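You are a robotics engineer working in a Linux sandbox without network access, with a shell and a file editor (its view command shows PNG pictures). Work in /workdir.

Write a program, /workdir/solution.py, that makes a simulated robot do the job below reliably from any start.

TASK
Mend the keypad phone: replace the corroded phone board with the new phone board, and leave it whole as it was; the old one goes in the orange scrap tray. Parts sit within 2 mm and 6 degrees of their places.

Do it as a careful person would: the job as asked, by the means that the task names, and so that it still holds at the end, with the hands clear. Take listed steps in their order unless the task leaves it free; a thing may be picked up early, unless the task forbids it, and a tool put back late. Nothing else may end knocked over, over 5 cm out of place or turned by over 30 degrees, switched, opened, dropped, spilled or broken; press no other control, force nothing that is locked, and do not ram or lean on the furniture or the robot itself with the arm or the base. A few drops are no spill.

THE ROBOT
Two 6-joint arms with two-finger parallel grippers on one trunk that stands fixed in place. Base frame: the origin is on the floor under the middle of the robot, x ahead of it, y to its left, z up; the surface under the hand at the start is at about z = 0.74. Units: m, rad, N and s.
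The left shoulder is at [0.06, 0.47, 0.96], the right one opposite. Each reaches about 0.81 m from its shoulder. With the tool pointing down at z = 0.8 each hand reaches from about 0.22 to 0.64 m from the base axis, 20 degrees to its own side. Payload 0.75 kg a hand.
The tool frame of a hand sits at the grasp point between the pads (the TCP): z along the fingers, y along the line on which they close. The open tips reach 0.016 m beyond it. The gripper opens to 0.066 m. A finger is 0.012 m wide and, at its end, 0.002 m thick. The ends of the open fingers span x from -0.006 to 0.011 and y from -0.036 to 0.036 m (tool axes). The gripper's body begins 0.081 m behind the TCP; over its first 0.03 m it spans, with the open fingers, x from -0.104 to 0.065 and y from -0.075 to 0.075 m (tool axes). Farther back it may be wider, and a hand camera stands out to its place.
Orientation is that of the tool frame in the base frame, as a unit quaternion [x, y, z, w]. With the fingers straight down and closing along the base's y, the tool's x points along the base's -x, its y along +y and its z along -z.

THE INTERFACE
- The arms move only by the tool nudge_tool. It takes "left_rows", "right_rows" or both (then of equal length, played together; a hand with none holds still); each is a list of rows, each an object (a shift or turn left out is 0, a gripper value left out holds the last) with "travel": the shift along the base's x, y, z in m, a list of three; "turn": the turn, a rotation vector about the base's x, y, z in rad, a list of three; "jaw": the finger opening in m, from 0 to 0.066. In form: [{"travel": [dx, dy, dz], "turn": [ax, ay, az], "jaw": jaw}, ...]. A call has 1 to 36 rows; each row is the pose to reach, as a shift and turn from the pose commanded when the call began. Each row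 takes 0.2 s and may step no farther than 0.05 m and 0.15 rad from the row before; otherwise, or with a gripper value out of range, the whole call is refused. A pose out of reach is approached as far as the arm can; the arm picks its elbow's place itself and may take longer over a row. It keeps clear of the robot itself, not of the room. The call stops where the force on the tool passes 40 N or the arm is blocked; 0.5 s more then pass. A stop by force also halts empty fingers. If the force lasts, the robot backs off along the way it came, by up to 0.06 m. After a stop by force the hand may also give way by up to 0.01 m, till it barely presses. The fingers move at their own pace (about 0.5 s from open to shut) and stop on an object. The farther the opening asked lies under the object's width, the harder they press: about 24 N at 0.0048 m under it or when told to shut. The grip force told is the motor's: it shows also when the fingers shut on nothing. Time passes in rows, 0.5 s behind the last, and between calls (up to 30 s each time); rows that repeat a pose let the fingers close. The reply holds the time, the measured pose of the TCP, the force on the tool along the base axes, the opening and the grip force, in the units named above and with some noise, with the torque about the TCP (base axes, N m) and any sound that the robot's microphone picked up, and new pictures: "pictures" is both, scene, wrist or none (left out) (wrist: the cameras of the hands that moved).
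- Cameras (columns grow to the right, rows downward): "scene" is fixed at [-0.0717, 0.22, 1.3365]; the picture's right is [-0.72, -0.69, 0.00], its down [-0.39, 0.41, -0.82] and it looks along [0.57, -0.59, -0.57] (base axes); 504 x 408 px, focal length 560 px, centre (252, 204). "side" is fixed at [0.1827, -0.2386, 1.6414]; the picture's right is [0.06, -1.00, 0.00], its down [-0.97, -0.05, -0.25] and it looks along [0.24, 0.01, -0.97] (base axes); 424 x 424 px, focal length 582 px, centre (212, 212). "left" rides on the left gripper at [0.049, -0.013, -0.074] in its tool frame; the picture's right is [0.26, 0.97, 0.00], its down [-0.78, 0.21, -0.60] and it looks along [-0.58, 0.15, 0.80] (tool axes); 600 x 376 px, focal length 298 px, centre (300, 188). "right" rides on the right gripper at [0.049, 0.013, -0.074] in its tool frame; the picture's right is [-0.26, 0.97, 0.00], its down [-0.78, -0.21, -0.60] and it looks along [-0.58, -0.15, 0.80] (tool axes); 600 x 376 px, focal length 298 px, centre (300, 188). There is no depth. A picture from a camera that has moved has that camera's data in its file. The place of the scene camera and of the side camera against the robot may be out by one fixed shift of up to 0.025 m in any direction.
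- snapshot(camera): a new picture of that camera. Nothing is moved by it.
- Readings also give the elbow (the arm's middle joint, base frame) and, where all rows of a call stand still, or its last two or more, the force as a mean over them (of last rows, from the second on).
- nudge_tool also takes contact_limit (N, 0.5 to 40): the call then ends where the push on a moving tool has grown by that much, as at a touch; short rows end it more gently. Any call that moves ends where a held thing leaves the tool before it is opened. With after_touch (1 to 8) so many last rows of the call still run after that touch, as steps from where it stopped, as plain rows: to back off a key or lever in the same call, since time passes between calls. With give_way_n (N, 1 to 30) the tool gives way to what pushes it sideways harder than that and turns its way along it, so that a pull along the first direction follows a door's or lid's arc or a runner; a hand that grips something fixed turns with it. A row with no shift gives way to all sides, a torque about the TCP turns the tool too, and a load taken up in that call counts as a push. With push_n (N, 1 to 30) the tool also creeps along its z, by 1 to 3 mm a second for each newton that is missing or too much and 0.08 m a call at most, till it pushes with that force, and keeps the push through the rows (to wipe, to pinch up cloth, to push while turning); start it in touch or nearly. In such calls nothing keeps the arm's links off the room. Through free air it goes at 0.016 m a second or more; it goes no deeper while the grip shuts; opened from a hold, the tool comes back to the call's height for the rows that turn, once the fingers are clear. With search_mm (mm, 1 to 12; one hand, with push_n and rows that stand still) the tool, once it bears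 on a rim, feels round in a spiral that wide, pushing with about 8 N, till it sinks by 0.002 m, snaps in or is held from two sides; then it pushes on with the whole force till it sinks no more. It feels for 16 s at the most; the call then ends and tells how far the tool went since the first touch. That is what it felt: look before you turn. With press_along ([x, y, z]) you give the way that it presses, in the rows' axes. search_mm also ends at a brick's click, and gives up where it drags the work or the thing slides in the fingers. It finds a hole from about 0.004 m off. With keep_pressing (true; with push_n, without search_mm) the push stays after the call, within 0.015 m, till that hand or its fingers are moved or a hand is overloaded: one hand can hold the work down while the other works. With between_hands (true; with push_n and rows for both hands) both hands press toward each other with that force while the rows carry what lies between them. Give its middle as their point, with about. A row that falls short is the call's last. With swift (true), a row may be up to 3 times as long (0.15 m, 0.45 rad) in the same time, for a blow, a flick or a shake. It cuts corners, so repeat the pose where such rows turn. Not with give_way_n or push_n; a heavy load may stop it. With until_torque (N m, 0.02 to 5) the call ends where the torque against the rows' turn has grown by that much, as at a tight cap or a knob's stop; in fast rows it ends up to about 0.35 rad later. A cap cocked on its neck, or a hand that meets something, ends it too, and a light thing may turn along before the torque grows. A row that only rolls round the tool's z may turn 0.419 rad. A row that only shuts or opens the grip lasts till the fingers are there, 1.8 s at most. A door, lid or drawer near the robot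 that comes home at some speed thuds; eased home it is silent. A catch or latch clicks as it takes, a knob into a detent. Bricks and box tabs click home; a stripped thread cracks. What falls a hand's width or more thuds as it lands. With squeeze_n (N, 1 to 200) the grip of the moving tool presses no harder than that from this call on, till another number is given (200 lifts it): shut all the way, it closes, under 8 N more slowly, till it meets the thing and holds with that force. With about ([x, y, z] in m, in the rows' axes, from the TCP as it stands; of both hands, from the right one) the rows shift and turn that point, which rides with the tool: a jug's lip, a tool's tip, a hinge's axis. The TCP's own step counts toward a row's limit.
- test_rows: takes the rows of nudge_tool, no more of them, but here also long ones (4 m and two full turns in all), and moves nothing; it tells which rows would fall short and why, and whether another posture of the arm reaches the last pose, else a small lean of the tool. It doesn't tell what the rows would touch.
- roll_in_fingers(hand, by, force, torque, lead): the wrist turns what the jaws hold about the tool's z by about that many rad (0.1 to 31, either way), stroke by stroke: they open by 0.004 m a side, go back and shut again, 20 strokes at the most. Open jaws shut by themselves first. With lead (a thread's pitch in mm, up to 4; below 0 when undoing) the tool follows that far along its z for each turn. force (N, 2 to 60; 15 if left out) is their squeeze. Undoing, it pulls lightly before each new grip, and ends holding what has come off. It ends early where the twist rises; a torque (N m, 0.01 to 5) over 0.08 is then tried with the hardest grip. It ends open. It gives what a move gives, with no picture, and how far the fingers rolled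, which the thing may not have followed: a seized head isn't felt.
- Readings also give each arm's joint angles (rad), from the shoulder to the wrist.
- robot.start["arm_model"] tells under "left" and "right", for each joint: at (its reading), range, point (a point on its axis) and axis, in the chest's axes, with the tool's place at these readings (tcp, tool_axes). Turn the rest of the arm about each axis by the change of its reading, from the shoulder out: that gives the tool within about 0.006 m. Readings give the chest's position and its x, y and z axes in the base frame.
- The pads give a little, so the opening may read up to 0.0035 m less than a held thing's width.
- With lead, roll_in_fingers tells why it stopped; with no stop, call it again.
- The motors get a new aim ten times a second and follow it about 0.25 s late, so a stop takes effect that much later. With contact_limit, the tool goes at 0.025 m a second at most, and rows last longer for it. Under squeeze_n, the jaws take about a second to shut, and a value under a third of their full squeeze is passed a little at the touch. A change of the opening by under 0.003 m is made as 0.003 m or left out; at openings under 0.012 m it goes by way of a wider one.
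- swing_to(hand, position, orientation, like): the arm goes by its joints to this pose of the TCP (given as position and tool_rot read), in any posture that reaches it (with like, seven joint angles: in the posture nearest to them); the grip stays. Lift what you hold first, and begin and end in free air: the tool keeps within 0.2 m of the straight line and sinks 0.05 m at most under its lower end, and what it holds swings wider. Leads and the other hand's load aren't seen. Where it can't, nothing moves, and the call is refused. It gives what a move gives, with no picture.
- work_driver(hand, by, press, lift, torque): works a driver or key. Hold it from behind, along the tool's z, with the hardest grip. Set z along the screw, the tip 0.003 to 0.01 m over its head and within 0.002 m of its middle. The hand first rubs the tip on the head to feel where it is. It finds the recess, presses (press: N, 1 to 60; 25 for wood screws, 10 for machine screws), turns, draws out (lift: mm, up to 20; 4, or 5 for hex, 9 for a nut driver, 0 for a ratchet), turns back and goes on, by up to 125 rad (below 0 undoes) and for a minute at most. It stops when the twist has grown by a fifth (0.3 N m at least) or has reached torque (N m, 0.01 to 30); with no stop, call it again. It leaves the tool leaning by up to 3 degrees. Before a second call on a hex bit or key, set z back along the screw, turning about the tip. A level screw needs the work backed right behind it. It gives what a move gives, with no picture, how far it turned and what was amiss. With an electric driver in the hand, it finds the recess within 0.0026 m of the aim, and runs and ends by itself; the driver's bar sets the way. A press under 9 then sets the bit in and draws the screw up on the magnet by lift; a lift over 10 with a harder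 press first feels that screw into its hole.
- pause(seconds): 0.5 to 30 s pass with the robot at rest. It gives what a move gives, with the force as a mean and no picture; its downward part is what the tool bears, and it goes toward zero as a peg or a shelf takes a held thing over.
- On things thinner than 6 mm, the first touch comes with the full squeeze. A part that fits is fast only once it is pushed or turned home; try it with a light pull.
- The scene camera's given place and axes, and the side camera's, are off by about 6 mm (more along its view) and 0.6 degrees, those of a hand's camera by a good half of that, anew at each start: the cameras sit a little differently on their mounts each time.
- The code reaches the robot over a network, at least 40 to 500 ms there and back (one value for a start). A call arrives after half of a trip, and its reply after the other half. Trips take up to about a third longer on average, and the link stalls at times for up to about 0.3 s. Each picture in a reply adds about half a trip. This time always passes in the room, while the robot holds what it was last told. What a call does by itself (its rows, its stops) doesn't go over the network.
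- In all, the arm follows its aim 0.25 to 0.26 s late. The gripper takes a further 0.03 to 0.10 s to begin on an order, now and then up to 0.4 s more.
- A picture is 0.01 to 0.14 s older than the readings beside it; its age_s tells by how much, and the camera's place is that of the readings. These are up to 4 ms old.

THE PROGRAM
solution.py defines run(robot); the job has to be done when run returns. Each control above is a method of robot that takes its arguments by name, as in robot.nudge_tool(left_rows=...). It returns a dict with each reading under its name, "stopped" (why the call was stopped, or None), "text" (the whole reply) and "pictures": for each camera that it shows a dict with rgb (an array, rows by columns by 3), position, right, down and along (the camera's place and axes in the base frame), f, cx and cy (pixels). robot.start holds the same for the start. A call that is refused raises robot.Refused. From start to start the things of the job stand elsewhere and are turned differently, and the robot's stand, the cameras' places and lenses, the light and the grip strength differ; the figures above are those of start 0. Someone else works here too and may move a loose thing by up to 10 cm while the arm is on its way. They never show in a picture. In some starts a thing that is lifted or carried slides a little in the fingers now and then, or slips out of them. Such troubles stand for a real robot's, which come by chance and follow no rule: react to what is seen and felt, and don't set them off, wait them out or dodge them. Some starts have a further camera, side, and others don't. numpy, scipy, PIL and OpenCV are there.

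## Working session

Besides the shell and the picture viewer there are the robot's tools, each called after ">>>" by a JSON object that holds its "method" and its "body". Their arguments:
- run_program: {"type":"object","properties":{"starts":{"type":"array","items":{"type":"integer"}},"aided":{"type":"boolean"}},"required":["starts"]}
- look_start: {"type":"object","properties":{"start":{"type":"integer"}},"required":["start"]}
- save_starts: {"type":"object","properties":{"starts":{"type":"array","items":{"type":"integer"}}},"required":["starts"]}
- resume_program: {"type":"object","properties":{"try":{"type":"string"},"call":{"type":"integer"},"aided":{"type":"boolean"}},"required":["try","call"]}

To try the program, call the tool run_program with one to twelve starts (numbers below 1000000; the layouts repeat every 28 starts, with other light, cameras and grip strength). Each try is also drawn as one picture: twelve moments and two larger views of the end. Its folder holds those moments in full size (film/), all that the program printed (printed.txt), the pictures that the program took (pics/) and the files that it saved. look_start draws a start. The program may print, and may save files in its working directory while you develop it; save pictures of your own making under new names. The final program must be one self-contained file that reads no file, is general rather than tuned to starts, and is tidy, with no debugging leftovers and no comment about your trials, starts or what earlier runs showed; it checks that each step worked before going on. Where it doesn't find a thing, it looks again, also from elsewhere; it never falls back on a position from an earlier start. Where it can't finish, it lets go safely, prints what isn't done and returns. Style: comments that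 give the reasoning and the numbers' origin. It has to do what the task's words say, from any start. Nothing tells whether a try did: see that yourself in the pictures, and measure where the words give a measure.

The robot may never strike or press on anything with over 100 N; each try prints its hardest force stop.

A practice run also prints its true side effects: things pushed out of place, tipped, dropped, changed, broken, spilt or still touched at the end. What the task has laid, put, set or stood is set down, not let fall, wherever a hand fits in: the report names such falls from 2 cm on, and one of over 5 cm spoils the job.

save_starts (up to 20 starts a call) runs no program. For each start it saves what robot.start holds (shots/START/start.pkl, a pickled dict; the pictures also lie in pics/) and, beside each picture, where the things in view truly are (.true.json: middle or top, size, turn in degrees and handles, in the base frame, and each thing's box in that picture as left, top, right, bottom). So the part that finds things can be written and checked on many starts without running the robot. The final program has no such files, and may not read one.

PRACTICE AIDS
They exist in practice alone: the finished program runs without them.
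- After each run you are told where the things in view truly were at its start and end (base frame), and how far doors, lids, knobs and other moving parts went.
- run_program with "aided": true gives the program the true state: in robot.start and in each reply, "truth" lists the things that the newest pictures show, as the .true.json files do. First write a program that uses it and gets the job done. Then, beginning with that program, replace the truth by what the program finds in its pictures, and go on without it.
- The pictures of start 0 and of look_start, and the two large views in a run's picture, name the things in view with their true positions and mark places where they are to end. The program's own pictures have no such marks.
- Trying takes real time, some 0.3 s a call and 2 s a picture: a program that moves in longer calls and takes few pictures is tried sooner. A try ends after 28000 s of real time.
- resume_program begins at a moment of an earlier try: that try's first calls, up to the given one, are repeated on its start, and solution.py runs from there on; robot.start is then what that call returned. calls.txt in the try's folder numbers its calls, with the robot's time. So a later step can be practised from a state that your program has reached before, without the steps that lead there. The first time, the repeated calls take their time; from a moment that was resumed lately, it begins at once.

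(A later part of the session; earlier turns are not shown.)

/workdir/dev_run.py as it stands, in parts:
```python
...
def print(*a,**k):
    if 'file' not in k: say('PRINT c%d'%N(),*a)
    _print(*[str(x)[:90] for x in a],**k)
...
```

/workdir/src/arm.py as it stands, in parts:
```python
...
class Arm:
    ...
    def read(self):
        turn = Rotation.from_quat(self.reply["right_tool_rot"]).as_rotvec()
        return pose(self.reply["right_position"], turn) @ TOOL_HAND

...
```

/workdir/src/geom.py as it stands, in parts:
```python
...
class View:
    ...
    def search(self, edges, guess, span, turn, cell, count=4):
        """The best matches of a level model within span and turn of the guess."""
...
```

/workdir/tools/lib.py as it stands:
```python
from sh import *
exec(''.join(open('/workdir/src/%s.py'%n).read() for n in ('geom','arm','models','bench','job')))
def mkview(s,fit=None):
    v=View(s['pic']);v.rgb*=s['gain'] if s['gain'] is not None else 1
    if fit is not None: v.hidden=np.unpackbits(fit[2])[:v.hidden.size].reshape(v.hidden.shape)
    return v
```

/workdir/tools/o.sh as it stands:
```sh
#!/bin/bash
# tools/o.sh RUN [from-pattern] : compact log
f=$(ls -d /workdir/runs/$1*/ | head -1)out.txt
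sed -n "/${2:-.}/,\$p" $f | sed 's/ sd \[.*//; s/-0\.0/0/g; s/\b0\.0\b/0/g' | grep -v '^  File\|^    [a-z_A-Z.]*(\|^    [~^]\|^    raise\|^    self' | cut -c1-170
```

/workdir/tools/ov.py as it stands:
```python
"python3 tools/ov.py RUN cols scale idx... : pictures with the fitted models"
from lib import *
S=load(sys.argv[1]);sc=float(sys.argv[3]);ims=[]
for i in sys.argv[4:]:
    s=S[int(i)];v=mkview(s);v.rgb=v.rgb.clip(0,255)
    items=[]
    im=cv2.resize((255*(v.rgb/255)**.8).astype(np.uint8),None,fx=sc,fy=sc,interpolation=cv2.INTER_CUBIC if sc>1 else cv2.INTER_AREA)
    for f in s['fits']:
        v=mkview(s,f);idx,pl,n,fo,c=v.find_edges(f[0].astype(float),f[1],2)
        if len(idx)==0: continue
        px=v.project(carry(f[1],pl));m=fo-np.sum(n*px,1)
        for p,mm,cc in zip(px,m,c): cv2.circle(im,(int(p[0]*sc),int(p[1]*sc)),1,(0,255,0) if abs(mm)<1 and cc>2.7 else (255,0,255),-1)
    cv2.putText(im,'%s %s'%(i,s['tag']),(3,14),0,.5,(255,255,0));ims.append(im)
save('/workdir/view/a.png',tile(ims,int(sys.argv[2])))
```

>>> {"method": "run_program", "body": {"starts": [5,6,7,8,9,10]}}

```text
start 5: the program ran to its end; ended at 747 s after 632 calls; force stops 0; side effects: none; picture: runs/023_start5/film.png
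truly, at the start (base frame, m): new phone board middle [0.414, -0.143, 0.755], turned -90.0 degrees; small phone screen middle [0.467, -0.245, 0.782], turned -90.0 degrees; black keypad middle [0.418, -0.245, 0.783], turned -90.0 degrees; red front cover middle [0.445, -0.245, 0.78], turned -90.0 degrees; scrap top [0.445, -0.05, 0.744], turned -90.0 degrees; woofer middle [0.315, 0.105, 0.756], turned -90.0 degrees; orange scrap tray middle [0.445, -0.05, 0.751], turned -90.0 degrees; woofer middle [0.405, 0.105, 0.756], turned -90.0 degrees; blue board rest middle [0.413, -0.143, 0.746], turned -90.0 degrees; tweeter middle [0.49, 0.105, 0.752], turned -90.0 degrees; grey front panel middle [0.405, 0.197, 0.748], turned -90.0 degrees; green parts rest middle [0.43, -0.425, 0.746], turned -90.0 degrees; grey parts rest middle [0.43, -0.35, 0.746], turned -90.0 degrees; phone holder middle [0.445, -0.245, 0.762], turned -90.0 degrees; phone leaflet middle [0.624, -0.252, 0.887], turned -89.0 degrees; brown speaker cabinet middle [0.405, 0.3, 0.771], turned -90.0 degrees
truly, at the end (base frame, m): new phone board middle [0.446, -0.245, 0.779], turned -90.0 degrees; small phone screen middle [0.467, -0.245, 0.782], turned -90.0 degrees; black keypad middle [0.418, -0.245, 0.783], turned -90.0 degrees; red front cover middle [0.445, -0.245, 0.78], turned -90.0 degrees; corroded phone board middle [0.446, -0.05, 0.747], turned -90.0 degrees; scrap top [0.445, -0.05, 0.744], turned -90.0 degrees; phone holder middle [0.445, -0.245, 0.762], turned -90.0 degrees; grey parts rest middle [0.43, -0.35, 0.746], turned -90.0 degrees; blue board rest middle [0.413, -0.143, 0.746], turned -90.0 degrees; phone leaflet middle [0.624, -0.252, 0.887], turned -89.0 degrees; green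 parts rest middle [0.43, -0.425, 0.746], turned -90.0 degrees; orange scrap tray middle [0.445, -0.05, 0.751], turned -90.0 degrees; woofer middle [0.315, 0.105, 0.756], turned -90.0 degrees; brown speaker cabinet middle [0.405, 0.3, 0.771], turned -90.0 degrees; grey front panel middle [0.405, 0.197, 0.748], turned -90.0 degrees; woofer middle [0.405, 0.105, 0.756], turned -90.0 degrees
the screen has shifted in the fingers
the screen has shifted in the fingers
the front cover does not lie in its seat
calls 632 pics 120 521s

start 6: the program ran to its end; ended at 556 s after 455 calls; force stops 0; side effects: none; picture: runs/023_start6/film.png
truly, at the start (base frame, m): new phone board middle [0.435, -0.133, 0.755], turned -94.0 degrees; small phone screen middle [0.467, -0.245, 0.782], turned -90.0 degrees; black keypad middle [0.418, -0.245, 0.783], turned -90.0 degrees; red front cover middle [0.445, -0.245, 0.78], turned -90.0 degrees; scrap top [0.445, -0.05, 0.744], turned -90.0 degrees; woofer middle [0.315, 0.105, 0.756], turned -90.0 degrees; green parts rest middle [0.43, -0.425, 0.746], turned -90.0 degrees; grey parts rest middle [0.43, -0.35, 0.746], turned -90.0 degrees; woofer middle [0.405, 0.105, 0.756], turned -90.0 degrees; orange scrap tray middle [0.445, -0.05, 0.751], turned -90.0 degrees; blue board rest middle [0.434, -0.133, 0.746], turned -94.0 degrees; phone holder middle [0.445, -0.245, 0.762], turned -90.0 degrees; tweeter middle [0.49, 0.105, 0.752], turned -90.0 degrees; grey front panel middle [0.405, 0.197, 0.748], turned -90.0 degrees; phone leaflet middle [0.624, -0.25, 0.887], turned -87.0 degrees; brown speaker cabinet middle [0.405, 0.3, 0.771], turned -90.0 degrees
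truly, at the end (base frame, m): new phone board middle [0.446, -0.246, 0.779], turned -90.0 degrees; small phone screen middle [0.466, -0.246, 0.782], turned -91.0 degrees; black keypad middle [0.417, -0.245, 0.783], turned -90.0 degrees; red front cover middle [0.445, -0.245, 0.78], turned -90.0 degrees; corroded phone board middle [0.447, -0.049, 0.747], turned -90.0 degrees; scrap top [0.445, -0.05, 0.744], turned -90.0 degrees; phone holder middle [0.445, -0.245, 0.762], turned -90.0 degrees; grey parts rest middle [0.43, -0.35, 0.746], turned -90.0 degrees; blue board rest middle [0.434, -0.133, 0.746], turned -94.0 degrees; phone leaflet middle [0.624, -0.25, 0.887], turned -87.0 degrees; green parts rest middle [0.43, -0.425, 0.746], turned -90.0 degrees; orange scrap tray middle [0.445, -0.05, 0.751], turned -90.0 degrees; woofer middle [0.315, 0.105, 0.756], turned -90.0 degrees; brown speaker cabinet middle [0.405, 0.3, 0.771], turned -90.0 degrees; grey front panel middle [0.405, 0.197, 0.748], turned -90.0 degrees; woofer middle [0.405, 0.105, 0.756], turned -90.0 degrees
calls 455 pics 85 344s

start 7: the program ran to its end; ended at 703 s after 503 calls; force stops 0; side effects: none; picture: runs/023_start7/film.png
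truly, at the start (base frame, m): new phone board middle [0.473, -0.141, 0.755], turned -100.0 degrees; small phone screen middle [0.467, -0.245, 0.782], turned -90.0 degrees; black keypad middle [0.418, -0.245, 0.783], turned -90.0 degrees; red front cover middle [0.445, -0.245, 0.78], turned -90.0 degrees; scrap top [0.445, -0.05, 0.744], turned -90.0 degrees; woofer middle [0.315, 0.105, 0.756], turned -90.0 degrees; woofer middle [0.405, 0.105, 0.756], turned -90.0 degrees; orange scrap tray middle [0.445, -0.05, 0.751], turned -90.0 degrees; tweeter middle [0.49, 0.105, 0.752], turned -90.0 degrees; blue board rest middle [0.472, -0.14, 0.746], turned -100.0 degrees; grey front panel middle [0.405, 0.197, 0.748], turned -90.0 degrees; phone holder middle [0.445, -0.245, 0.762], turned -90.0 degrees; brown speaker cabinet middle [0.405, 0.3, 0.771], turned -90.0 degrees; grey parts rest middle [0.43, -0.35, 0.746], turned -90.0 degrees; green parts rest middle [0.43, -0.425, 0.746], turned -90.0 degrees; phone leaflet middle [0.626, -0.302, 0.887], turned -89.0 degrees
truly, at the end (base frame, m): new phone board middle [0.447, -0.244, 0.779], turned -90.0 degrees; small phone screen middle [0.468, -0.244, 0.782], turned -90.0 degrees; black keypad middle [0.418, -0.245, 0.783], turned -90.0 degrees; red front cover middle [0.445, -0.245, 0.78], turned -90.0 degrees; corroded phone board middle [0.448, -0.049, 0.747], turned -90.0 degrees; scrap top [0.446, -0.049, 0.744], turned -90.0 degrees; phone holder middle [0.445, -0.245, 0.762], turned -90.0 degrees; grey parts rest middle [0.43, -0.35, 0.746], turned -90.0 degrees; blue board rest middle [0.472, -0.14, 0.746], turned -100.0 degrees; phone leaflet middle [0.626, -0.302, 0.887], turned -89.0 degrees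; green parts rest middle [0.43, -0.425, 0.746], turned -90.0 degrees; orange scrap tray middle [0.446, -0.049, 0.751], turned -90.0 degrees; woofer middle [0.315, 0.105, 0.756], turned -90.0 degrees; brown speaker cabinet middle [0.405, 0.3, 0.771], turned -90.0 degrees; grey front panel middle [0.405, 0.197, 0.748], turned -90.0 degrees; woofer middle [0.405, 0.105, 0.756], turned -90.0 degrees
the earpiece is not seen under the fingers
calls 503 pics 93 424s

start 8: the program ran to its end; ended at 1582 s after 990 calls; force stops 0; side effects: none; picture: runs/023_start8/film.png
truly, at the start (base frame, m): new phone board middle [0.468, -0.137, 0.755], turned -93.0 degrees; small phone screen middle [0.467, -0.245, 0.782], turned -90.0 degrees; black keypad middle [0.418, -0.245, 0.783], turned -90.0 degrees; red front cover middle [0.445, -0.245, 0.78], turned -90.0 degrees; scrap top [0.445, -0.05, 0.744], turned -90.0 degrees; woofer middle [0.315, 0.105, 0.756], turned -90.0 degrees; woofer middle [0.405, 0.105, 0.756], turned -90.0 degrees; orange scrap tray middle [0.445, -0.05, 0.751], turned -90.0 degrees; tweeter middle [0.49, 0.105, 0.752], turned -90.0 degrees; blue board rest middle [0.467, -0.137, 0.746], turned -93.0 degrees; grey front panel middle [0.405, 0.197, 0.748], turned -90.0 degrees; green parts rest middle [0.43, -0.425, 0.746], turned -90.0 degrees; grey parts rest middle [0.43, -0.35, 0.746], turned -90.0 degrees; phone holder middle [0.445, -0.245, 0.762], turned -90.0 degrees; phone leaflet middle [0.626, -0.247, 0.887], turned -91.0 degrees; brown speaker cabinet middle [0.405, 0.3, 0.771], turned -90.0 degrees
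truly, at the end (base frame, m): new phone board middle [0.446, -0.245, 0.779], turned -92.0 degrees; small phone screen middle [0.467, -0.247, 0.783], turned -94.0 degrees; earpiece middle [0.494, -0.252, 0.783], turned -98.0 degrees; black keypad middle [0.418, -0.244, 0.783], turned -92.0 degrees; red front cover middle [0.405, -0.425, 0.758], turned -90.0 degrees; corroded phone board middle [0.446, -0.05, 0.747], turned -90.0 degrees; scrap top [0.445, -0.05, 0.744], turned -90.0 degrees; grey parts rest middle [0.43, -0.35, 0.746], turned -90.0 degrees; phone holder middle [0.445, -0.245, 0.762], turned -90.0 degrees; green parts rest middle [0.43, -0.425, 0.746], turned -90.0 degrees; phone leaflet middle [0.626, -0.247, 0.887], turned -91.0 degrees; blue board rest middle [0.467, -0.137, 0.746], turned -93.0 degrees; woofer middle [0.315, 0.105, 0.756], turned -90.0 degrees; brown speaker cabinet middle [0.405, 0.3, 0.771], turned -90.0 degrees; grey front panel middle [0.405, 0.197, 0.748], turned -90.0 degrees; woofer middle [0.405, 0.105, 0.756], turned -90.0 degrees
the new board does not go into its seat
the phone is not seen from near by
the phone is not seen from near by
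the phone is not found
the phone is not found
the phone is not found
the phone is not found
the phone is not found
the phone is not seen from near by
the phone is not found
FAILED Mishap('the phone is not found')
calls 990 pics 314 1119s

start 9: the program ran to its end; ended at 787 s after 516 calls; force stops 0; side effects: none; picture: runs/023_start9/film.png
truly, at the start (base frame, m): new phone board middle [0.436, -0.146, 0.755], turned -90.0 degrees; small phone screen middle [0.467, -0.245, 0.782], turned -90.0 degrees; black keypad middle [0.418, -0.245, 0.783], turned -90.0 degrees; red front cover middle [0.445, -0.245, 0.78], turned -90.0 degrees; scrap top [0.445, -0.05, 0.744], turned -90.0 degrees; woofer middle [0.315, 0.105, 0.756], turned -90.0 degrees; woofer middle [0.405, 0.105, 0.756], turned -90.0 degrees; orange scrap tray middle [0.445, -0.05, 0.751], turned -90.0 degrees; green parts rest middle [0.43, -0.425, 0.746], turned -90.0 degrees; grey parts rest middle [0.43, -0.35, 0.746], turned -90.0 degrees; tweeter middle [0.49, 0.105, 0.752], turned -90.0 degrees; blue board rest middle [0.435, -0.146, 0.746], turned -90.0 degrees; phone holder middle [0.445, -0.245, 0.762], turned -90.0 degrees; grey front panel middle [0.405, 0.197, 0.748], turned -90.0 degrees; phone leaflet middle [0.633, -0.274, 0.887], turned -91.0 degrees; brown speaker cabinet middle [0.405, 0.3, 0.771], turned -90.0 degrees
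truly, at the end (base frame, m): new phone board middle [0.446, -0.245, 0.779], turned -90.0 degrees; small phone screen middle [0.467, -0.245, 0.782], turned -90.0 degrees; black keypad middle [0.418, -0.245, 0.783], turned -90.0 degrees; red front cover middle [0.445, -0.245, 0.78], turned -90.0 degrees; corroded phone board middle [0.448, -0.049, 0.747], turned -90.0 degrees; scrap top [0.445, -0.049, 0.744], turned -90.0 degrees; phone holder middle [0.445, -0.245, 0.762], turned -90.0 degrees; blue board rest middle [0.435, -0.146, 0.746], turned -90.0 degrees; grey parts rest middle [0.43, -0.35, 0.746], turned -90.0 degrees; phone leaflet middle [0.633, -0.274, 0.887], turned -91.0 degrees; green parts rest middle [0.43, -0.425, 0.746], turned -90.0 degrees; orange scrap tray middle [0.445, -0.049, 0.751], turned -90.0 degrees; woofer middle [0.315, 0.105, 0.756], turned -90.0 degrees; brown speaker cabinet middle [0.405, 0.3, 0.771], turned -90.0 degrees; grey front panel middle [0.405, 0.197, 0.748], turned -90.0 degrees; woofer middle [0.405, 0.105, 0.756], turned -90.0 degrees
calls 516 pics 88 474s

start 10: the program ran to its end; ended at 1288 s after 840 calls; force stops 0; side effects: none; picture: runs/023_start10/film.png
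truly, at the start (base frame, m): new phone board middle [0.385, -0.134, 0.755], turned -84.0 degrees; small phone screen middle [0.467, -0.245, 0.782], turned -90.0 degrees; black keypad middle [0.418, -0.245, 0.783], turned -90.0 degrees; red front cover middle [0.445, -0.245, 0.78], turned -90.0 degrees; scrap top [0.445, -0.05, 0.744], turned -90.0 degrees; orange scrap tray middle [0.445, -0.05, 0.751], turned -90.0 degrees; woofer middle [0.315, 0.105, 0.756], turned -90.0 degrees; woofer middle [0.405, 0.105, 0.756], turned -90.0 degrees; blue board rest middle [0.384, -0.134, 0.746], turned -84.0 degrees; tweeter middle [0.49, 0.105, 0.752], turned -90.0 degrees; grey parts rest middle [0.43, -0.35, 0.746], turned -90.0 degrees; phone holder middle [0.445, -0.245, 0.762], turned -90.0 degrees; grey front panel middle [0.405, 0.197, 0.748], turned -90.0 degrees; green parts rest middle [0.43, -0.425, 0.746], turned -90.0 degrees; phone leaflet middle [0.613, -0.194, 0.887], turned -89.0 degrees; brown speaker cabinet middle [0.405, 0.3, 0.771], turned -90.0 degrees
truly, at the end (base frame, m): new phone board middle [0.446, -0.244, 0.779], turned -90.0 degrees; small phone screen middle [0.466, -0.244, 0.782], turned -90.0 degrees; black keypad middle [0.418, -0.245, 0.783], turned -90.0 degrees; red front cover middle [0.445, -0.245, 0.78], turned -90.0 degrees; corroded phone board middle [0.448, -0.048, 0.747], turned -90.0 degrees; scrap top [0.445, -0.049, 0.744], turned -90.0 degrees; phone holder middle [0.445, -0.245, 0.762], turned -90.0 degrees; grey parts rest middle [0.43, -0.35, 0.746], turned -90.0 degrees; phone leaflet middle [0.613, -0.194, 0.887], turned -89.0 degrees; blue board rest middle [0.384, -0.134, 0.746], turned -84.0 degrees;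 green parts rest middle [0.43, -0.425, 0.746], turned -90.0 degrees; orange scrap tray middle [0.445, -0.049, 0.751], turned -90.0 degrees; woofer middle [0.315, 0.105, 0.756], turned -90.0 degrees; brown speaker cabinet middle [0.405, 0.3, 0.771], turned -90.0 degrees; grey front panel middle [0.405, 0.197, 0.748], turned -90.0 degrees; woofer middle [0.405, 0.105, 0.756], turned -90.0 degrees
the front cover does not lie in its seat
the front cover does not lie in its seat
the front cover does not lie in its seat
the front cover does not lie in its seat
the front cover does not lie in its seat
the front cover does not lie in its seat
calls 840 pics 166 897s
```

```bash
cd /workdir && cat > tools/s.sh <<'E'
#!/bin/bash
# summary of runs
for d in /workdir/runs/$1*/; do echo "== $(basename $d)"; grep 'STEP\|!!\|PRINT\|SEATED\|YAW' $d/out.txt | sed 's/-0\.0/0/g; s/\b0\.0\b/0/g' | awk '/STEP/{printf "\n%s%s:",$2,$3;next} /SEATED True free/{if($0!~/cover|board/ && 1){printf " f%.1f",$4;next}} /SEATED/{sub(/ *SEATED /,"");sub(/True/,"T");sub(/False/,"F");sub(/held /,"");sub(/(new board|screen|earpiece|keypad|front cover) /,"");printf " %s;",$0;next} {sub(/^ */,"");printf " <%s>",substr($0,1,70)}'; echo; done
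E
chmod +x tools/s.sh; tools/s.sh 023 | grep -v '^[0-4][a-z]*:\( <!! [0-9]* pop None>\)\?$'
```

```text
== 023_start10
 <YAW -5.07>
5new: T 0.53 [-0.6 -0.3 0.1|-0.6 -0.2 0]; T free 0.16 [-0.4 0.3 0|0.3 -0.1 0];
6screen: T -0.17 [0 0.2 -0.4|-0.3 0.2 0]; f-0.1
7earpiece: T -0.43 [-0.3 0 -0.5|-0.5 0.1 0.1]; f0.0 f0.0
8keypad: f1.0 f0.0 T 0.10 [-0.3 -0.3 -0.2|0.6 0.1 0]; f0.2 f0.0 f1.0
9front: F 1.86 [-0.3 0 1.0|-0.4 0.6 0.1]; F 1.89 [0.5 0.4 0.9|-0.4 0.8 0.2]; F 1.38 [0.4 0.4 0.8|-0.2 0.5 0.2]; F 1.27 [0.3 0.3 0.8|-0.2 0.4 0.1]; F 1.42 [-0.2 0.4 0.9|-0.1 0.5 0.3]; F 1.38 [0 0.4 0.9|0 0.5 0.2]; T 1.14 [0.1 0.4 0.8|0 0.3 0.5]; F free 1.44 [1.0 -0.2 0.8|-0.1 0.6 0]; <PRINT c502 the front cover does not lie in its seat> T 0.81 [0 0.1 0.7|0.1 0 0]; F free 1.49 [1.4 0.1 0.7|-0.2 0.6 -0.4]; <PRINT c539 the front cover does not lie in its seat> F 1.20 [-0.1 -0.1 0.8|0.3 0.2 0.4]; T 0.92 [0.7 0.2 0.4|0.7 0.2 0.2]; F free 1.31 [1.3 0 0.7|-0.2 0.5 0]; <PRINT c590 the front cover does not lie in its seat> T 1.09 [0.3 0.2 0.7|-0.2 0.3 0.1]; F free 1.42 [0.5 -0.1 1.0|-0.2 0.3 -0.5]; <PRINT c639 the front cover does not lie in its seat> T 1.04 [-0.1 0 1.0|0.2 0 0]; F free 1.40 [0.2 -0.4 1.1|0 0.3 -0.5]; <PRINT c697 the front cover does not lie in its seat> F 1.30 [-0.2 0.2 0.9|0.5 0.2 0]; F 1.47 [0.1 0.3 0.9|0.4 0.4 0.2]; F 1.21 [0.5 0.3 0.8|0.4 0.2 0.3]; F 1.35 [0.4 0.2 1.0|0.5 -0.2 0.3]; F 1.39 [0.2 0.4 0.9|0.2 0.4 -0.3]; F 1.36 [0.4 0.4 0.9|0.3 0.3 -0.3]; F 1.41 [0.4 0.4 0.9|0.3 0.3 -0.3]; T 1.19 [0.3 0.2 0.9|0.2 0.2 -0.3]; F free 1.44 [0.4 -0.2 0.9|-0.2 0.4 -0.8]; <PRINT c766 the front cover does not lie in its seat> F 1.35 [-0.2 0 0.9|0.1 0.4 0.3]; T 1.01 [0.5 0.1 0.3|0.6 0.4 0.1]; T free 0.75 [0.5 0.1 0.3|0.1 0.4 0];
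10front: <!! 838 snap None> <PRINT c840 calls 840 pics 166 897s>
== 023_start5
 <YAW 3.31>
5new: T 0.03 [-0.6 -0.3 -0.2|-0.6 0 -0.1]; T free -0.23 [0.5 0.4 -0.5|0.4 0.1 -0.1];
6screen: <PRINT c243 the screen has shifted in the fingers> T free -0.23 [0 0.4 -0.6|0.5 -0.1 -0.2]; <PRINT c289 the screen has shifted in the fingers> T free -0.17 [0.5 0.4 -0.4|0.4 -0.1 -0.2]; T 0.29 [0.2 -0.4 0.2|-0.3 0 0]; f-0.1
7earpiece: T -1.10 [-0.6 -0.5 -1.2|-0.4 0.4 0.3]; f0.1 f0.0
8keypad: f6.0 f0.0 T 0.04 [-0.1 -0.3 0|0 0.1 -0.2]; f0.5 f0.0 f1.1
9front: F 1.46 [-0.3 0 0.7|0.5 0.5 0.1]; F 1.76 [0.4 0.2 0.8|0.4 0.7 0.3]; F 1.58 [0.3 0.1 0.6|0.5 0.7 0.3]; F 1.49 [0.2 0.1 0.7|0.6 0.5 0.3]; F 1.51 [0 0 0.9|0.2 0.6 -0.3]; F 1.41 [0.2 0 0.7|0.2 0.6 -0.3]; F 1.40 [0.2 0.1 0.7|0.2 0.5 -0.4]; T 1.06 [0.2 0.1 0.6|0.4 0.2 -0.4]; F free 1.36 [1.2 0.3 0.8|-0.6 0.3 -0.4]; <PRINT c549 the front cover does not lie in its seat> T 0.89 [-0.5 -0.3 0.7|0.4 0 -0.3]; T free 0.46 [-0.2 -0.4 0.2|0.5 0 -0.6];
10front: <!! 630 snap None> <PRINT c632 calls 632 pics 120 521s>
== 023_start6
 <YAW -1.73>
5new: T 0.54 [-0.8 -0.4 0.1|-0.8 0.1 -0.1]; T free -0.18 [0.6 0.3 -0.4|0.4 0.1 0];
6screen: T 0.19 [0.1 -0.4 -0.2|-0.8 0.4 -0.1]; f-0.1
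7earpiece: T -1.68 [-0.9 -0.7 -1.7|-0.4 0.1 0.1]; f0.2 f0.0
8keypad: f0.2 f0.0 T 0.13 [-1.0 -0.3 0|0.3 0.1 -0.3]; f-0.1 f0.0 f0.4
9front: F 1.30 [0 0.3 0.7|-0.4 0.4 0.1]; T 1.18 [0 0.3 0.6|-0.5 0.4 0.1]; T free 0.27 [0.7 -0.5 -0.1|0.2 0.2 -0.2];
10front: <!! 453 snap None> <PRINT c455 calls 455 pics 85 344s>
== 023_start7
 <YAW 7.03>
5new: T 1.42 [-0.8 -0.3 1.1|-0.2 0.3 0]; T free -0.23 [0.4 0.2 -0.3|0.2 0 0.1];
6screen: T 0.01 [-0.1 -0.1 -0.3|-0.4 0.3 0.3]; f-0.2
7earpiece: <PRINT c318 the earpiece is not seen under the fingers> f0.0 T -0.29 [-0.1 0.3 -0.4|-0.4 0.2 -0.2]; f0.0 f0.0
8keypad: f0.1 f0.0 T 0.15 [-0.5 0 0|-0.3 0.1 -0.2]; f-0.2 f0.0 f0.1
9front: F 1.62 [-0.4 -0.2 0.8|0.1 0.8 0.1]; F 1.84 [0.2 0.2 0.9|-0.2 0.8 0.1]; T 0.82 [0.1 0.2 0.4|0 0.4 0.1]; T free 0.42 [0.8 -0.5 -0.1|0.7 0.2 0];
10front: <!! 501 snap None> <PRINT c503 calls 503 pics 93 424s>
== 023_start8
 <YAW 3.44>
5new: F 2.48 [0 -0.1 2.0|-0.1 0.5 -0.2]; F 2.53 [0 -0.1 2.0|0 0.6 -0.3]; F 2.57 [0.2 0 2.0|-0.2 0.6 -0.3]; F 2.46 [0.2 0 1.9|-0.1 0.6 -0.3]; F 2.79 [-1.0 -0.2 2.1|-0.3 0.7 0.1]; F 3.19 [0 0 1.9|-0.6 1.2 0]; F 3.18 [0 0 2.0|-0.5 1.2 0]; F 3.20 [0 0.1 2.0|-0.6 1.2 0]; F 3.22 [-1.2 -0.3 2.2|-0.8 0.8 0]; F 3.33 [-0.2 0.5 2.2|-0.8 0.9 0.1]; F 3.31 [-0.2 0.5 2.2|-0.8 0.9 0.1]; F 3.09 [-0.1 0.4 2.2|-0.7 0.7 0.1]; F 3.43 [-0.4 -0.3 2.3|-1.1 0.8 0.2]; F 3.73 [0.1 -0.1 2.3|-1.5 1.0 0.4]; F 3.91 [0.1 0 2.3|-1.5 1.2 0.4]; F 4.41 [0.2 0.1 2.4|-1.8 1.6 0.7]; F 2.87 [-1.0 0 2.0|-0.8 0.7 0.1]; F 3.16 [-0.1 0.5 1.9|-1.0 1.0 0]; F 3.52 [-0.1 0.5 2.0|-1.2 1.2 0]; F 4.10 [-0.1 0.7 2.1|-1.4 1.6 -0.1]; F 2.57 [-0.9 -0.3 2.1|-0.8 0.2 0.3]; F 2.83 [-0.4 0.1 2.1|-1.0 0.4 0.4]; F 2.83 [-0.2 0.1 2.1|-1.0 0.4 0.5]; F 2.84 [-0.2 0 2.1|-0.9 0.4 0.5]; <PRINT c331 the new board does not go into its seat> T 1.29 [-0.5 -0.7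 1.0|-0.2 0.3 0.3]; T free 0.35 [0.3 -0.3 0.1|0.2 -0.1 0.6];
6screen: T 0.12 [-0.1 0.1 -0.2|-0.2 0.7 0.3]; f-0.2
7earpiece: T 01 [-0.5 0 -0.1|-0.4 0.2 0.3]; f8.0 f0.0
8keypad: f-0.5 f0.0 T 0.19 [-0.2 -0.6 -0.1|0.2 0.5 0]; <PRINT c580 the phone is not seen from near by>
9front: <PRINT c623 the phone is not seen from near by> <PRINT c692 the phone is not found> <PRINT c760 the phone is not found> <PRINT c784 the phone is not found> <PRINT c808 the phone is not found> <PRINT c876 the phone is not found> <PRINT c966 the phone is not seen from near by> <PRINT c990 the phone is not found> <PRINT c990 FAILED Mishap('the phone is not found')> <PRINT c990 calls 990 pics 314 1119s>
== 023_start9
 <YAW 0.98>
5new: T 06 [-1.1 -0.8 -0.3|-0.6 0 0.1]; T free 07 [0.5 -0.1 -0.3|0.4 0.1 0.3];
6screen: T 05 [-0.2 -0.1 -0.3|-0.2 0.3 0]; f-0.2
7earpiece: T -0.59 [-0.3 -0.2 -0.6|-0.3 0 -0.1]; f-0.2 f0.0
8keypad: f0.1 f0.0 T 09 [-0.5 -0.3 -0.2|-0.1 0.1 0]; f0.0 f0.0 f0.4
9front: F 1.56 [-0.7 -0.2 0.7|0.1 0.7 0.2]; F 1.45 [-0.1 -0.1 0.6|0.2 0.7 0.3]; F 1.23 [0.2 0.1 0.4|0.2 0.7 0.2]; T 0.70 [0.2 0.2 0.2|0.4 0.3 0.2]; T free 0.54 [0.4 -0.3 0.1|0.7 0.1 -0.2];
10front: <!! 514 snap None> <PRINT c516 calls 516 pics 88 474s>
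```

```bash
cd /workdir && sed -i 's/s\/-0\\.0\/0\/g; s\/\\b0\\.0\\b\/0\/g/s\/-\\?\\b0\\.0\\b\/0\/g/' tools/s.sh tools/o.sh; tools/o.sh 023_start8 'STEP 5' | sed -n '1,50p' | cut -c1-160; echo ...; tools/o.sh 023_start8 'STEP 8' | sed -n '1,14p;38,75p' | cut -c1-160
```

```text
STEP 5 new board
    move c177 travel<visit<inspect [45.9 -197.8 0.1|-0.2 0.2 -0.8] err [0.4 -1.7 0.4|0.8 0.9 -0.1] b 0.6 w 47.6
  #33 c178 measure<spot<visit phone 294 0.97  d [0 -0.1 0.6|-0.1 0.5 0.4] hand [39.8 -2.3 70.1|1.2 0.4 -0.5]
  #33 c178 measure<inspect<fit phone 294 0.97  d [0 0 0|0 0 0] hand [39.8 -2.3 70.1|1.2 0.3 -0.5]
    move c179 study_pins<fit [-44.3 2.2 -22.8|-1.2 -0.4 0.5] err [0.3 1.1 -0.8|-0.4 0 0.2] b -0.1 w 47.6
  #34 c180 measure<study_pins<fit phone 220 1.00  d [-0.1 0.3 -0.4|-0.3 0 -0.1] hand [-4.2 0.6 46.8|-0.2 0 0.3]
    move c181 travel<visit<locate [0 0 23.5|0 0 0] err [0.9 0.6 1.5|0.2 -0.3 0] b -1.2 w 47.6
    move c182 travel<visit<locate [16.7 109.6 -1.5|0.2 0.4 -2.3] err [-0.7 1.9 1.2|-0.1 -0.5 0.1] b -0.8 w 47.6
  #35 c183 measure<spot<visit new board 258 0.95  d [2.2 -0.5 4.4|0.5 0.5 -0.1] hand [-3.5 2.9 60.4|-0.5 -1.1 0.2]
    move c184 pick<fit [2.9 -2.5 -49.7|0.5 1.1 -0.2] err [-1.8 -2.0 -0.7|-0.7 0.2 -0.1] b 0 w 52.6
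  #36 c185 measure<sight<pick new board 269 0.98  d [0.3 -0.8 0.2|0 -0.3 -0.5] hand [-2.1 -1.2 9.7|-0.7 0.5 0.3]
    settle 1 calls [-2.1 -1.2 1.0|-0.7 0.5 0.3] -> [-0.6 0.3 0.4|-0.3 0.3 0.2] b 0.1
    move c187 pick<fit [0.6 -0.3 -7.6|0.3 -0.3 -0.2] err [-1.1 0 -0.2|-0.1 0.1 0.1] b 0.5 w 52.6
    settle 5 calls [-1.1 0 1.3|-0.1 0.1 0.1] -> [0.3 0.3 -0.1|0.3 -0.4 0.1] b 0.6
  #37 c194 measure<sight<pick new board 272 0.98  d [0.4 -0.2 0.2|0 -0.2 0] hand [0 0.7 -0.2|0.4 -0.3 0.1]
    jaws c195 [0.1 0.2 0.2|0 0 0.1] w 41.7 g 23.6 b -0.1
    move c196 pick<fit [0 0 4.0|0 0 0] err [-1.7 -0.9 -3.2|-0.2 0.5 0] b -1.2 w 41.7
    move c197 pick<fit [1.7 0.9 7.2|0.2 -0.5 0] err [0.4 -0.1 -0.1|-0.2 0 0.2] b -1.3 w 41.7
  #38 c198 check_hold<look<pick new board 252 0.98  d [-0.1 1.1 1.1|2.7 0.1 0.2] hand [0.1 -0.3 -1.1|-2.2 -0.4 0]
    move c199 travel<insert<fit [0 0 35.3|0 0 0] err [0.1 0 -1.7|-0.1 0.2 0] b -1.8 w 41.7
    move c200 travel<insert<fit [-21.2 -110.2 0.7|-3.0 -0.2 2.1] err [-0.4 -1.9 -2.0|0.1 0.4 -0.3] b -0.6 w 41.7
    move c201 insert<fit [0.4 1.9 -7.0|-0.1 -0.4 0.3] err [-0.1 -0.9 -0.9|-0.1 0 0.1] b 0.5 w 41.7
  #39 c202 check_hold<look<see_seat new board 248 0.97  d [0.2 0 0.3|0.5 -0.1 0] hand [0 -0.3 -1.3|-2.7 -0.2 0.1]
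  #39 c202 see_seat<line_up<goes_in phone 68 0.99  d [0.1 0.5 -0.3|0 0 0] hand [-4.5 -1.7 44.1|-2.3 -0.4 0.2]
  OFF c202 new board [0.1 -0.9 8.9|0.4 -0.1 0.1] b 0.5
    settle 1 calls [-0.6 -1.3 2.4|0.4 -0.1 0.1] -> [0.8 -0.8 0.7|0.4 -0.1 0.2] b 0.4
    settle 12 calls [0.8 -0.8 0.7|0.4 -0.1 0.2] -> [0.7 -0.1 0.7|0.3 0 -0.2] b 0.6
  #40 c216 check_hold<look<see_seat new board 249 0.97  d [0.1 -0.1 0.2|-0.1 0 0] hand [-0.1 -0.3 -1.5|-2.6 -0.2 0.1]
  #40 c216 see_seat<line_up<goes_in phone 64 0.97  d [0.1 0.5 -0.2|0 0 0] hand [-3.3 -0.5 42.4|-2.5 -0.2 -0.1]
  OFF c216 new board [1.5 0.2 7.4|0.2 0 -0.2] b 0.6
    sink c217 4.4 [-1.3 -0.6 -4.1|-0.2 0.5 0] b 2.5
    deepen c218 [-0.2 0.2 -1.3|0 0 0] b 3.7
  #41 c219 check_hold<look<see_seat new board 251 0.98  d [0.1 0 0.1|0 0 0] hand [-0.2 -0.3 -1.6|-2.6 -0.3 0.1]
  #41 c219 see_seat<goes_in<insert phone 124 0.99  d [0.1 0.4 -0.6|0 0 0] hand [-4.8 -0.8 37.3|-2.7 0.2 -0.1]
  OFF c219 new board [0 -0.1 2.0|-0.1 0.5 -0.2] b 3.7
  SEATED False held 2.48 new board [0 -0.1 2.0|-0.1 0.5 -0.2]
    slide c220 [-0.22  0.58] [-0.1 0 0|0 0.1 -0.1] b 3.5
    deepen c221 [0.1 0 0|0 0 0] b 5.7
  #42 c222 check_hold<look<see_seat new board 249 0.98  d [0 0 0|0.1 0 0] hand [-0.2 -0.3 -1.6|-2.7 -0.3 0.1]
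  #42 c222 see_seat<goes_in<insert phone 123 0.99  d [0.1 0.4 -0.6|0 0 0] hand [-4.8 -0.8 37.3|-2.7 0.3 -0.2]
  OFF c222 new board [0 -0.1 2.0|0 0.6 -0.3] b 5.7
  SEATED False held 2.53 new board [0 -0.1 2.0|0 0.6 -0.3]
    slide c223 [0.02 1.31] [0.2 0.2 0|-0.1 0 0] b 5.2
  #43 c224 check_hold<look<see_seat new board 249 0.98  d [0 0 0|0 0 0] hand [-0.2 -0.3 -1.6|-2.7 -0.3 0.1]
  #43 c224 see_seat<goes_in<insert phone 124 1.00  d [0.2 0.4 -0.6|0 0 0] hand [-4.7 -0.6 37.3|-2.8 0.3 -0.2]
  OFF c224 new board [0.2 0 2.0|-0.2 0.6 -0.3] b 5.2
  SEATED False held 2.57 new board [0.2 0 2.0|-0.2 0.6 -0.3]
    slide c225 [-2.03 -0.55] [0 0 -0.1|0 0 0] b 11.8
  #44 c226 check_hold<look<see_seat new board 248 0.97  d [0 0 0|0 0 0] hand [-0.2 -0.3 -1.6|-2.7 -0.3 0.1]
  #44 c226 see_seat<goes_in<insert phone 123 1.00  d [0.1 0.4 -0.7|0 0 0] hand [-4.7 -0.6 37.3|-2.8 0.3 -0.2]
...
STEP 8 keypad
    move c494 travel<visit<inspect [-77.8 0 10.0|0 0 0] err [-0.7 0 -0.7|-0.2 -0.1 -0.1] b -0.5 w 25.4
    move c497 travel<visit<inspect [7.2 -0.5 -8.3|-0.6 0 -0.6] err [0.8 -1.8 -1.6|0.1 -0.1 -0.2] b -0.3 w 25.4
  #107 c498 measure<spot<visit phone 483 0.89  d [-1.1 1.0 -1.2|0 0.7 -0.1] hand [-38.9 -2.9 69.2|0.1 -0.9 -0.1]
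  #107 c498 measure<inspect<fit phone 127 0.89  d [0.2 0.2 -0.3|0.5 -0.5 0] hand [-38.5 -2.5 69.8|-0.4 -0.4 -0.1]
  #107 c498 inspect<fit new board 187 0.92  d [0.8 0.2 0.2|-0.1 0 0.3] hand [-34.8 -2.6 33.3|-0.3 -0.4 -0.4]
  #107 c498 inspect<fit screen 147 1.00  d [-0.1 0.5 -0.5|0 -0.1 -0.2] hand [-60.9 -3.3 30.1|-0.3 -0.3 -0.2]
  SEATED True free -0.50 screen [-0.1 0.5 -0.5|0 -0.1 -0.2]
  #107 c498 inspect<fit earpiece 48 1.00  d [-1.1 0.9 0|0 0 0.3] hand [-89.0 -3.1 27.8|-0.3 -0.4 -0.7]
  SEATED True free -0.00 earpiece [-1.1 0.9 0|0 0 0.3]
    move c499 travel<visit<locate [-29.5 -105.0 0.2|0.4 0.4 0.5] err [-0.6 -1.0 -1.0|0.1 0.5 0.2] b -0.5 w 25.4
  #108 c500 measure<spot<visit keypad 253 0.90  d [-0.4 0.8 0|0.5 -0.5 0.2] hand [-0.1 -1.3 53.6|-0.5 0.7 0.1]
    move c501 pick<fit [0.2 1.9 -43.2|0.5 -0.7 -0.1] err [-0.3 -0.6 -0.2|-0.3 0.2 0] b 1.1 w 43.3
  #109 c502 measure<sight<pick keypad 273 0.92  d [0.4 -0.5 -0.2|0 0.1 -0.1] hand [-0.7 0 10.3|-0.2 0.1 0.1]
    deepen c523 [0.1 0 -1.4|-0.1 0 0] b 1.8
    deepen c524 [0.1 0 -0.3|0 0 0] b 3.9
  #115 c525 check_hold<look<see_seat keypad 240 0.97  d [0 0 0.1|0.2 -0.3 0.1] hand [0.3 0 -0.5|-2.7 -0.2 0]
  #115 c525 measure<see_seat<goes_in phone 389 0.96  d [0.2 0.1 0.1|0.1 -0.1 0.1] hand [-28.9 -0.6 41.6|-2.5 0.3 0.1]
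  OFF c525 keypad [-0.2 -0.6 -0.1|0.2 0.5 0] b 3.9
  SEATED True held 0.19 keypad [-0.2 -0.6 -0.1|0.2 0.5 0]
    jaws c527 [0.5 -0.7 0|0.1 -0.1 0] w 44.1 g 0.2 b 1.0
    move c528 let_go<insert<fit [0 0 12.4|0 0 0] err [0.2 -0.3 -0.2|-0.2 0.1 -0.1] b -1.4 w 44.1
    move c529 travel<visit<inspect [0 0 15.7|0 0 0] err [-0.2 -0.1 -1.2|-0.1 0 0] b -1.6 w 44.1
    move c530 travel<visit<inspect [-12.0 1.4 1.2|3.0 -0.5 0] err [-0.3 0.1 -0.3|-0.2 0.2 -0.1] b 0.4 w 44.1
  #116 c531 measure<spot<visit phone 507 0.65 BAD d [0.5 0.1 0.5|-1.0 0 -1.5] hand [-40.9 -2.5 68.8|1.1 0 1.4]
    move c532 travel<seek<visit [0 0 60.3|0 0 0] err [0.7 0.8 1.5|0.4 -0.2 0] b -1.5 w 44.1
    move c533 travel<seek<visit [-0.7 -0.8 -1.5|-0.4 0.2 0] err [1.0 -0.6 1.6|-0.1 -0.3 0] b 0.5 w 44.1
  #117 c534 measure<spot<seek phone 571 0.67 BAD d [0.2 0.7 0.5|-2.0 0.2 -1.0] hand [-39.8 -6.4 130.6|1.7 -0.3 0.9]
    move c535 travel<seek<visit [-41.0 70.6 -1.6|0.1 0.3 0] err [-0.6 1.1 1.1|0 -0.6 0.1] b -0.7 w 44.1
  #118 c536 measure<spot<seek phone 197 0.69 BAD d [-2.4 2.2 1.1|0.9 0.9 -0.6] hand [-81.0 70.1 127.5|-1.0 -1.3 0.6]
    move c537 travel<seek<visit [0.6 -141.1 -1.1|0 0.6 -0.1] err [-0.4 -0.1 -1.4|0.5 0.7 0] b 0.1 w 44.1
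  #119 c538 measure<spot<seek phone 79 0.78  d [1.2 0.3 -0.3|-0.3 0.1 -0.3] hand [-81.9 -71.2 128.2|0.6 0.8 0.2]
    move c539 travel<visit<inspect [41.9 70.5 -38.6|-0.3 -0.9 -0.2] err [-0.1 0.5 0.6|-0.2 -0.3 0.1] b 0 w 44.1
    move c540 travel<visit<inspect [0.1 -0.5 -20.6|0.2 0.3 -0.1] err [-0.6 -1.3 -0.5|0 0.1 0.1] b 0.8 w 44.1
  #120 c541 measure<spot<visit phone 494 0.64 BAD d [-0.8 -0.2 0.8|-0.8 0.1 -1.1] hand [-40.0 -3.2 68.7|1.1 -0.1 1.2]
    move c542 travel<seek<visit [0 0 60.5|0 0 0] err [-0.3 0.3 -0.1|-0.1 0.3 0.1] b -1.4 w 44.1
    move c543 travel<seek<visit [0.3 -0.3 0.1|0.1 -0.3 -0.1] err [-0.8 0 -2.3|0.1 0 0] b 0 w 44.1
  #121 c544 measure<spot<seek phone 570 0.67 BAD d [-1.5 0.1 0.9|-1.9 0.4 -0.9] hand [-40.7 -6.3 126.5|2.1 -0.2 1.0]
    move c545 travel<seek<visit [-39.1 70.0 2.3|-0.1 0 0] err [0.1 0.8 0.7|0 -0.5 0.1] b -0.5 w 44.1
  #122 c546 measure<spot<seek phone 198 0.68 BAD d [-3.4 2.2 1.3|1.0 0.9 -0.1] hand [-79.4 69.2 127.1|-1.0 -1.3 0.4]
    move c547 travel<seek<visit [-0.4 -140.8 -0.7|0 0.5 -0.1] err [0.5 -0.7 -0.8|0.4 0.6 -0.1] b 0.2 w 44.1
  #123 c548 measure<spot<seek phone 85 0.79  d [0.2 0.4 -0.1|-0.2 -0.1 -0.1] hand [-79.9 -73.0 129.2|0.6 0.7 0.1]
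    move c549 travel<visit<inspect [40.4 72.4 -39.2|-0.4 -0.7 -0.1] err [1.4 0.4 0.7|-0.3 -0.4 -0.1] b -0.6 w 44.1
    move c550 travel<visit<inspect [-1.4 -0.4 -20.7|0.3 0.4 0.1] err [-0.9 -1.1 -0.6|-0.2 0.3 0.1] b 1.2 w 44.1
  #124 c551 measure<spot<visit phone 490 0.63 BAD d [-0.8 -0.4 0.9|-1.0 0.1 -1.2] hand [-40.1 -2.9 68.6|0.9 0.2 1.3]
    move c552 travel<seek<visit [0 0 60.6|0 0 0] err [0.6 0.7 0.4|-0.1 0.2 0.1] b -1.6 w 44.1
    move c553 travel<seek<visit [-0.6 -0.7 -0.4|0.1 -0.2 -0.1] err [-0.5 0.1 -0.8|-0.1 0 0.1] b 0 w 44.1
  #125 c554 measure<spot<seek phone 568 0.67 BAD d [-1.6 -0.4 1.0|-2.1 0.4 -0.7] hand [-40.6 -5.8 127.9|1.8 -0.1 0.9]
    move c555 travel<seek<visit [-39.2 70.1 0.8|0.1 0 -0.1] err [-0.1 0.5 -0.2|-0.2 -0.5 0.2] b -0.5 w 44.1
  #126 c556 measure<spot<seek phone 203 0.70 BAD d [-3.4 1.6 1.2|0.8 0.8 -0.1] hand [-79.5 69.4 126.8|-1.2 -1.0 0.4]
    move c557 travel<seek<visit [-0.5 -140.5 0.2|0.2 0.5 -0.2] err [-0.2 -0.9 -0.3|0.3 0.6 -0.2] b -0.3 w 44.1
  #127 c558 measure<spot<seek phone 80 0.79  d [0.8 -0.2 -0.5|-0.1 -0.4 -0.1] hand [-80.7 -72.3 130.8|0.2 1.3 -0.1]
```

```bash
cd /workdir && cat > tools/picks.py <<'E'
import re,glob,sys
rows=[]
for f in sorted(sum([glob.glob('/workdir/runs/%s*/out.txt'%a) for a in sys.argv[1:]],[])):
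    last=None
    L=open(f).read().split('\n')
    for i,l in enumerate(L):
        m=re.search(r'#\d+ c\d+ (\S+) (.*?) \d+ [\d.]+ (BAD)? d \[.*?\] hand \[(.*?)\]',l)
        if l.startswith('STEP'): step=int(l.split()[1])
        if not m: continue
        h=[float(x) for x in m.group(4).replace('|',' ').split()]
        if 'sight<pick' in m.group(1) and m.group(2)!='phone': last=h
        if m.group(1).startswith('check_hold<look<pick') and not (i+1<len(L) and 'check_hold<look<pick' in L[i+1]):
            rows.append((m.group(2),step>4,last[1],h[2]-last[2],h[3]-last[3],h[4]-last[4],last[2],last[3],f.split('/')[3][-7:]))
for n in sorted({r[:2] for r in rows}):
    print(n,' '.join('%.1f:(%.1f,%.1f)'%(r[2],r[3],r[4]) for r in sorted(r for r in rows if r[:2]==n)))
E
python3 tools/picks.py 022 023; python3 tools/ov.py 023_start8 2 1.4 107 115 116 200
```

```text
('earpiece', False) -0.6:(0.0,0.0) -0.6:(0.1,0.0) -0.2:(0.3,-0.1) -0.0:(0.0,0.1) -0.0:(0.2,-0.1) -0.0:(0.4,0.0) -0.0:(0.5,0.1) 0.4:(0.0,-0.1) 0.4:(0.2,0.0) 0.7:(-0.1,-0.2)
('earpiece', True) -0.7:(0.0,-0.1) -0.6:(0.4,0.3) -0.4:(0.0,0.3) -0.2:(0.0,0.0) -0.1:(0.2,-0.3) 0.0:(0.1,0.0) -0.0:(0.2,0.2) 0.1:(0.1,0.0) 0.2:(-0.1,0.0) 0.3:(0.1,-0.1)
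('front cover', False) -0.7:(0.1,-0.2) -0.7:(0.7,0.0) -0.4:(0.0,-0.3) -0.2:(-0.1,-0.3) -0.1:(0.1,0.1) 0.2:(0.3,-0.2) 0.3:(0.0,-0.2) 0.4:(0.0,-0.3) 0.4:(0.0,-0.2) 0.8:(-0.1,-0.3)
('front cover', True) -0.6:(-1.0,1.3) -0.6:(-0.9,0.8) -0.6:(-0.8,0.6) -0.5:(-0.3,-0.5) -0.5:(-0.1,-0.1) -0.4:(-0.1,-0.2) -0.3:(-0.5,0.6) -0.3:(-0.1,-0.1) -0.1:(-0.2,-0.3) 0.1:(-0.2,0.0) 0.1:(-0.1,-0.2) 0.2:(-0.4,-0.9) 0.2:(-0.1,-0.3) 0.3:(-0.5,-1.1) 0.3:(-0.3,0.0) 0.5:(-0.1,-0.3) 0.6:(-0.3,-0.7)
('keypad', False) -0.5:(0.1,-0.1) -0.3:(0.1,-0.1) -0.3:(0.1,0.1) -0.1:(0.0,-0.1) -0.0:(0.0,-0.1) 0.1:(0.0,-0.1) 0.2:(0.1,-0.3) 0.3:(0.1,-0.2) 0.4:(0.0,-0.2) 0.8:(0.1,-0.3)
('keypad', True) -0.3:(-0.2,1.1) -0.1:(0.0,0.1) 0.0:(-0.2,-0.1) 0.0:(0.0,0.1) 0.2:(-0.1,-0.4) 0.3:(-0.6,-1.6) 0.5:(0.1,0.0) 0.6:(-0.5,-1.5) 0.8:(-0.1,0.0) 0.9:(-0.8,-3.0)
('new board', True) -1.1:(-0.5,2.2) -0.5:(-0.4,1.0) -0.5:(-0.3,1.2) -0.4:(0.0,0.5) -0.1:(-0.2,0.7) -0.1:(-0.1,-0.8) 0.0:(-0.1,-1.1) 0.0:(0.2,0.2) 0.1:(0.1,-0.0) 0.3:(-0.0,-0.5) 0.5:(-0.5,-2.5) 0.7:(-0.9,-2.6)
('old board', False) -0.6:(0.1,0.0) -0.6:(0.2,-0.1) -0.4:(1.2,-0.5) -0.3:(0.0,0.0) -0.3:(0.4,0.3) 0.2:(0.2,-0.3) 0.2:(0.2,-0.1) 0.2:(0.4,-0.1) 0.5:(0.1,0.0) 0.6:(-0.1,-0.6)
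('screen', False) -0.3:(-0.5,0.5) -0.2:(-0.2,-0.1) 0.0:(-0.7,0.2) 0.0:(0.0,-0.4) 0.0:(0.0,0.2) 0.2:(-0.2,0.2) 0.2:(-0.1,-0.3) 0.2:(0.0,-0.6) 0.2:(0.7,0.3) 0.3:(0.2,0.5)
('screen', True) -0.3:(-0.2,0.4) -0.2:(-0.3,0.3) -0.2:(-0.1,0.0) -0.1:(-0.4,0.9) -0.1:(-0.1,0.3) 0.0:(-0.4,-0.1) 0.0:(-0.2,-0.0) 0.2:(-0.3,-0.9) 0.2:(-0.3,0.0) 0.3:(-0.5,-0.9) 0.3:(0.0,-0.6) 0.7:(-1.5,-4.3)
```

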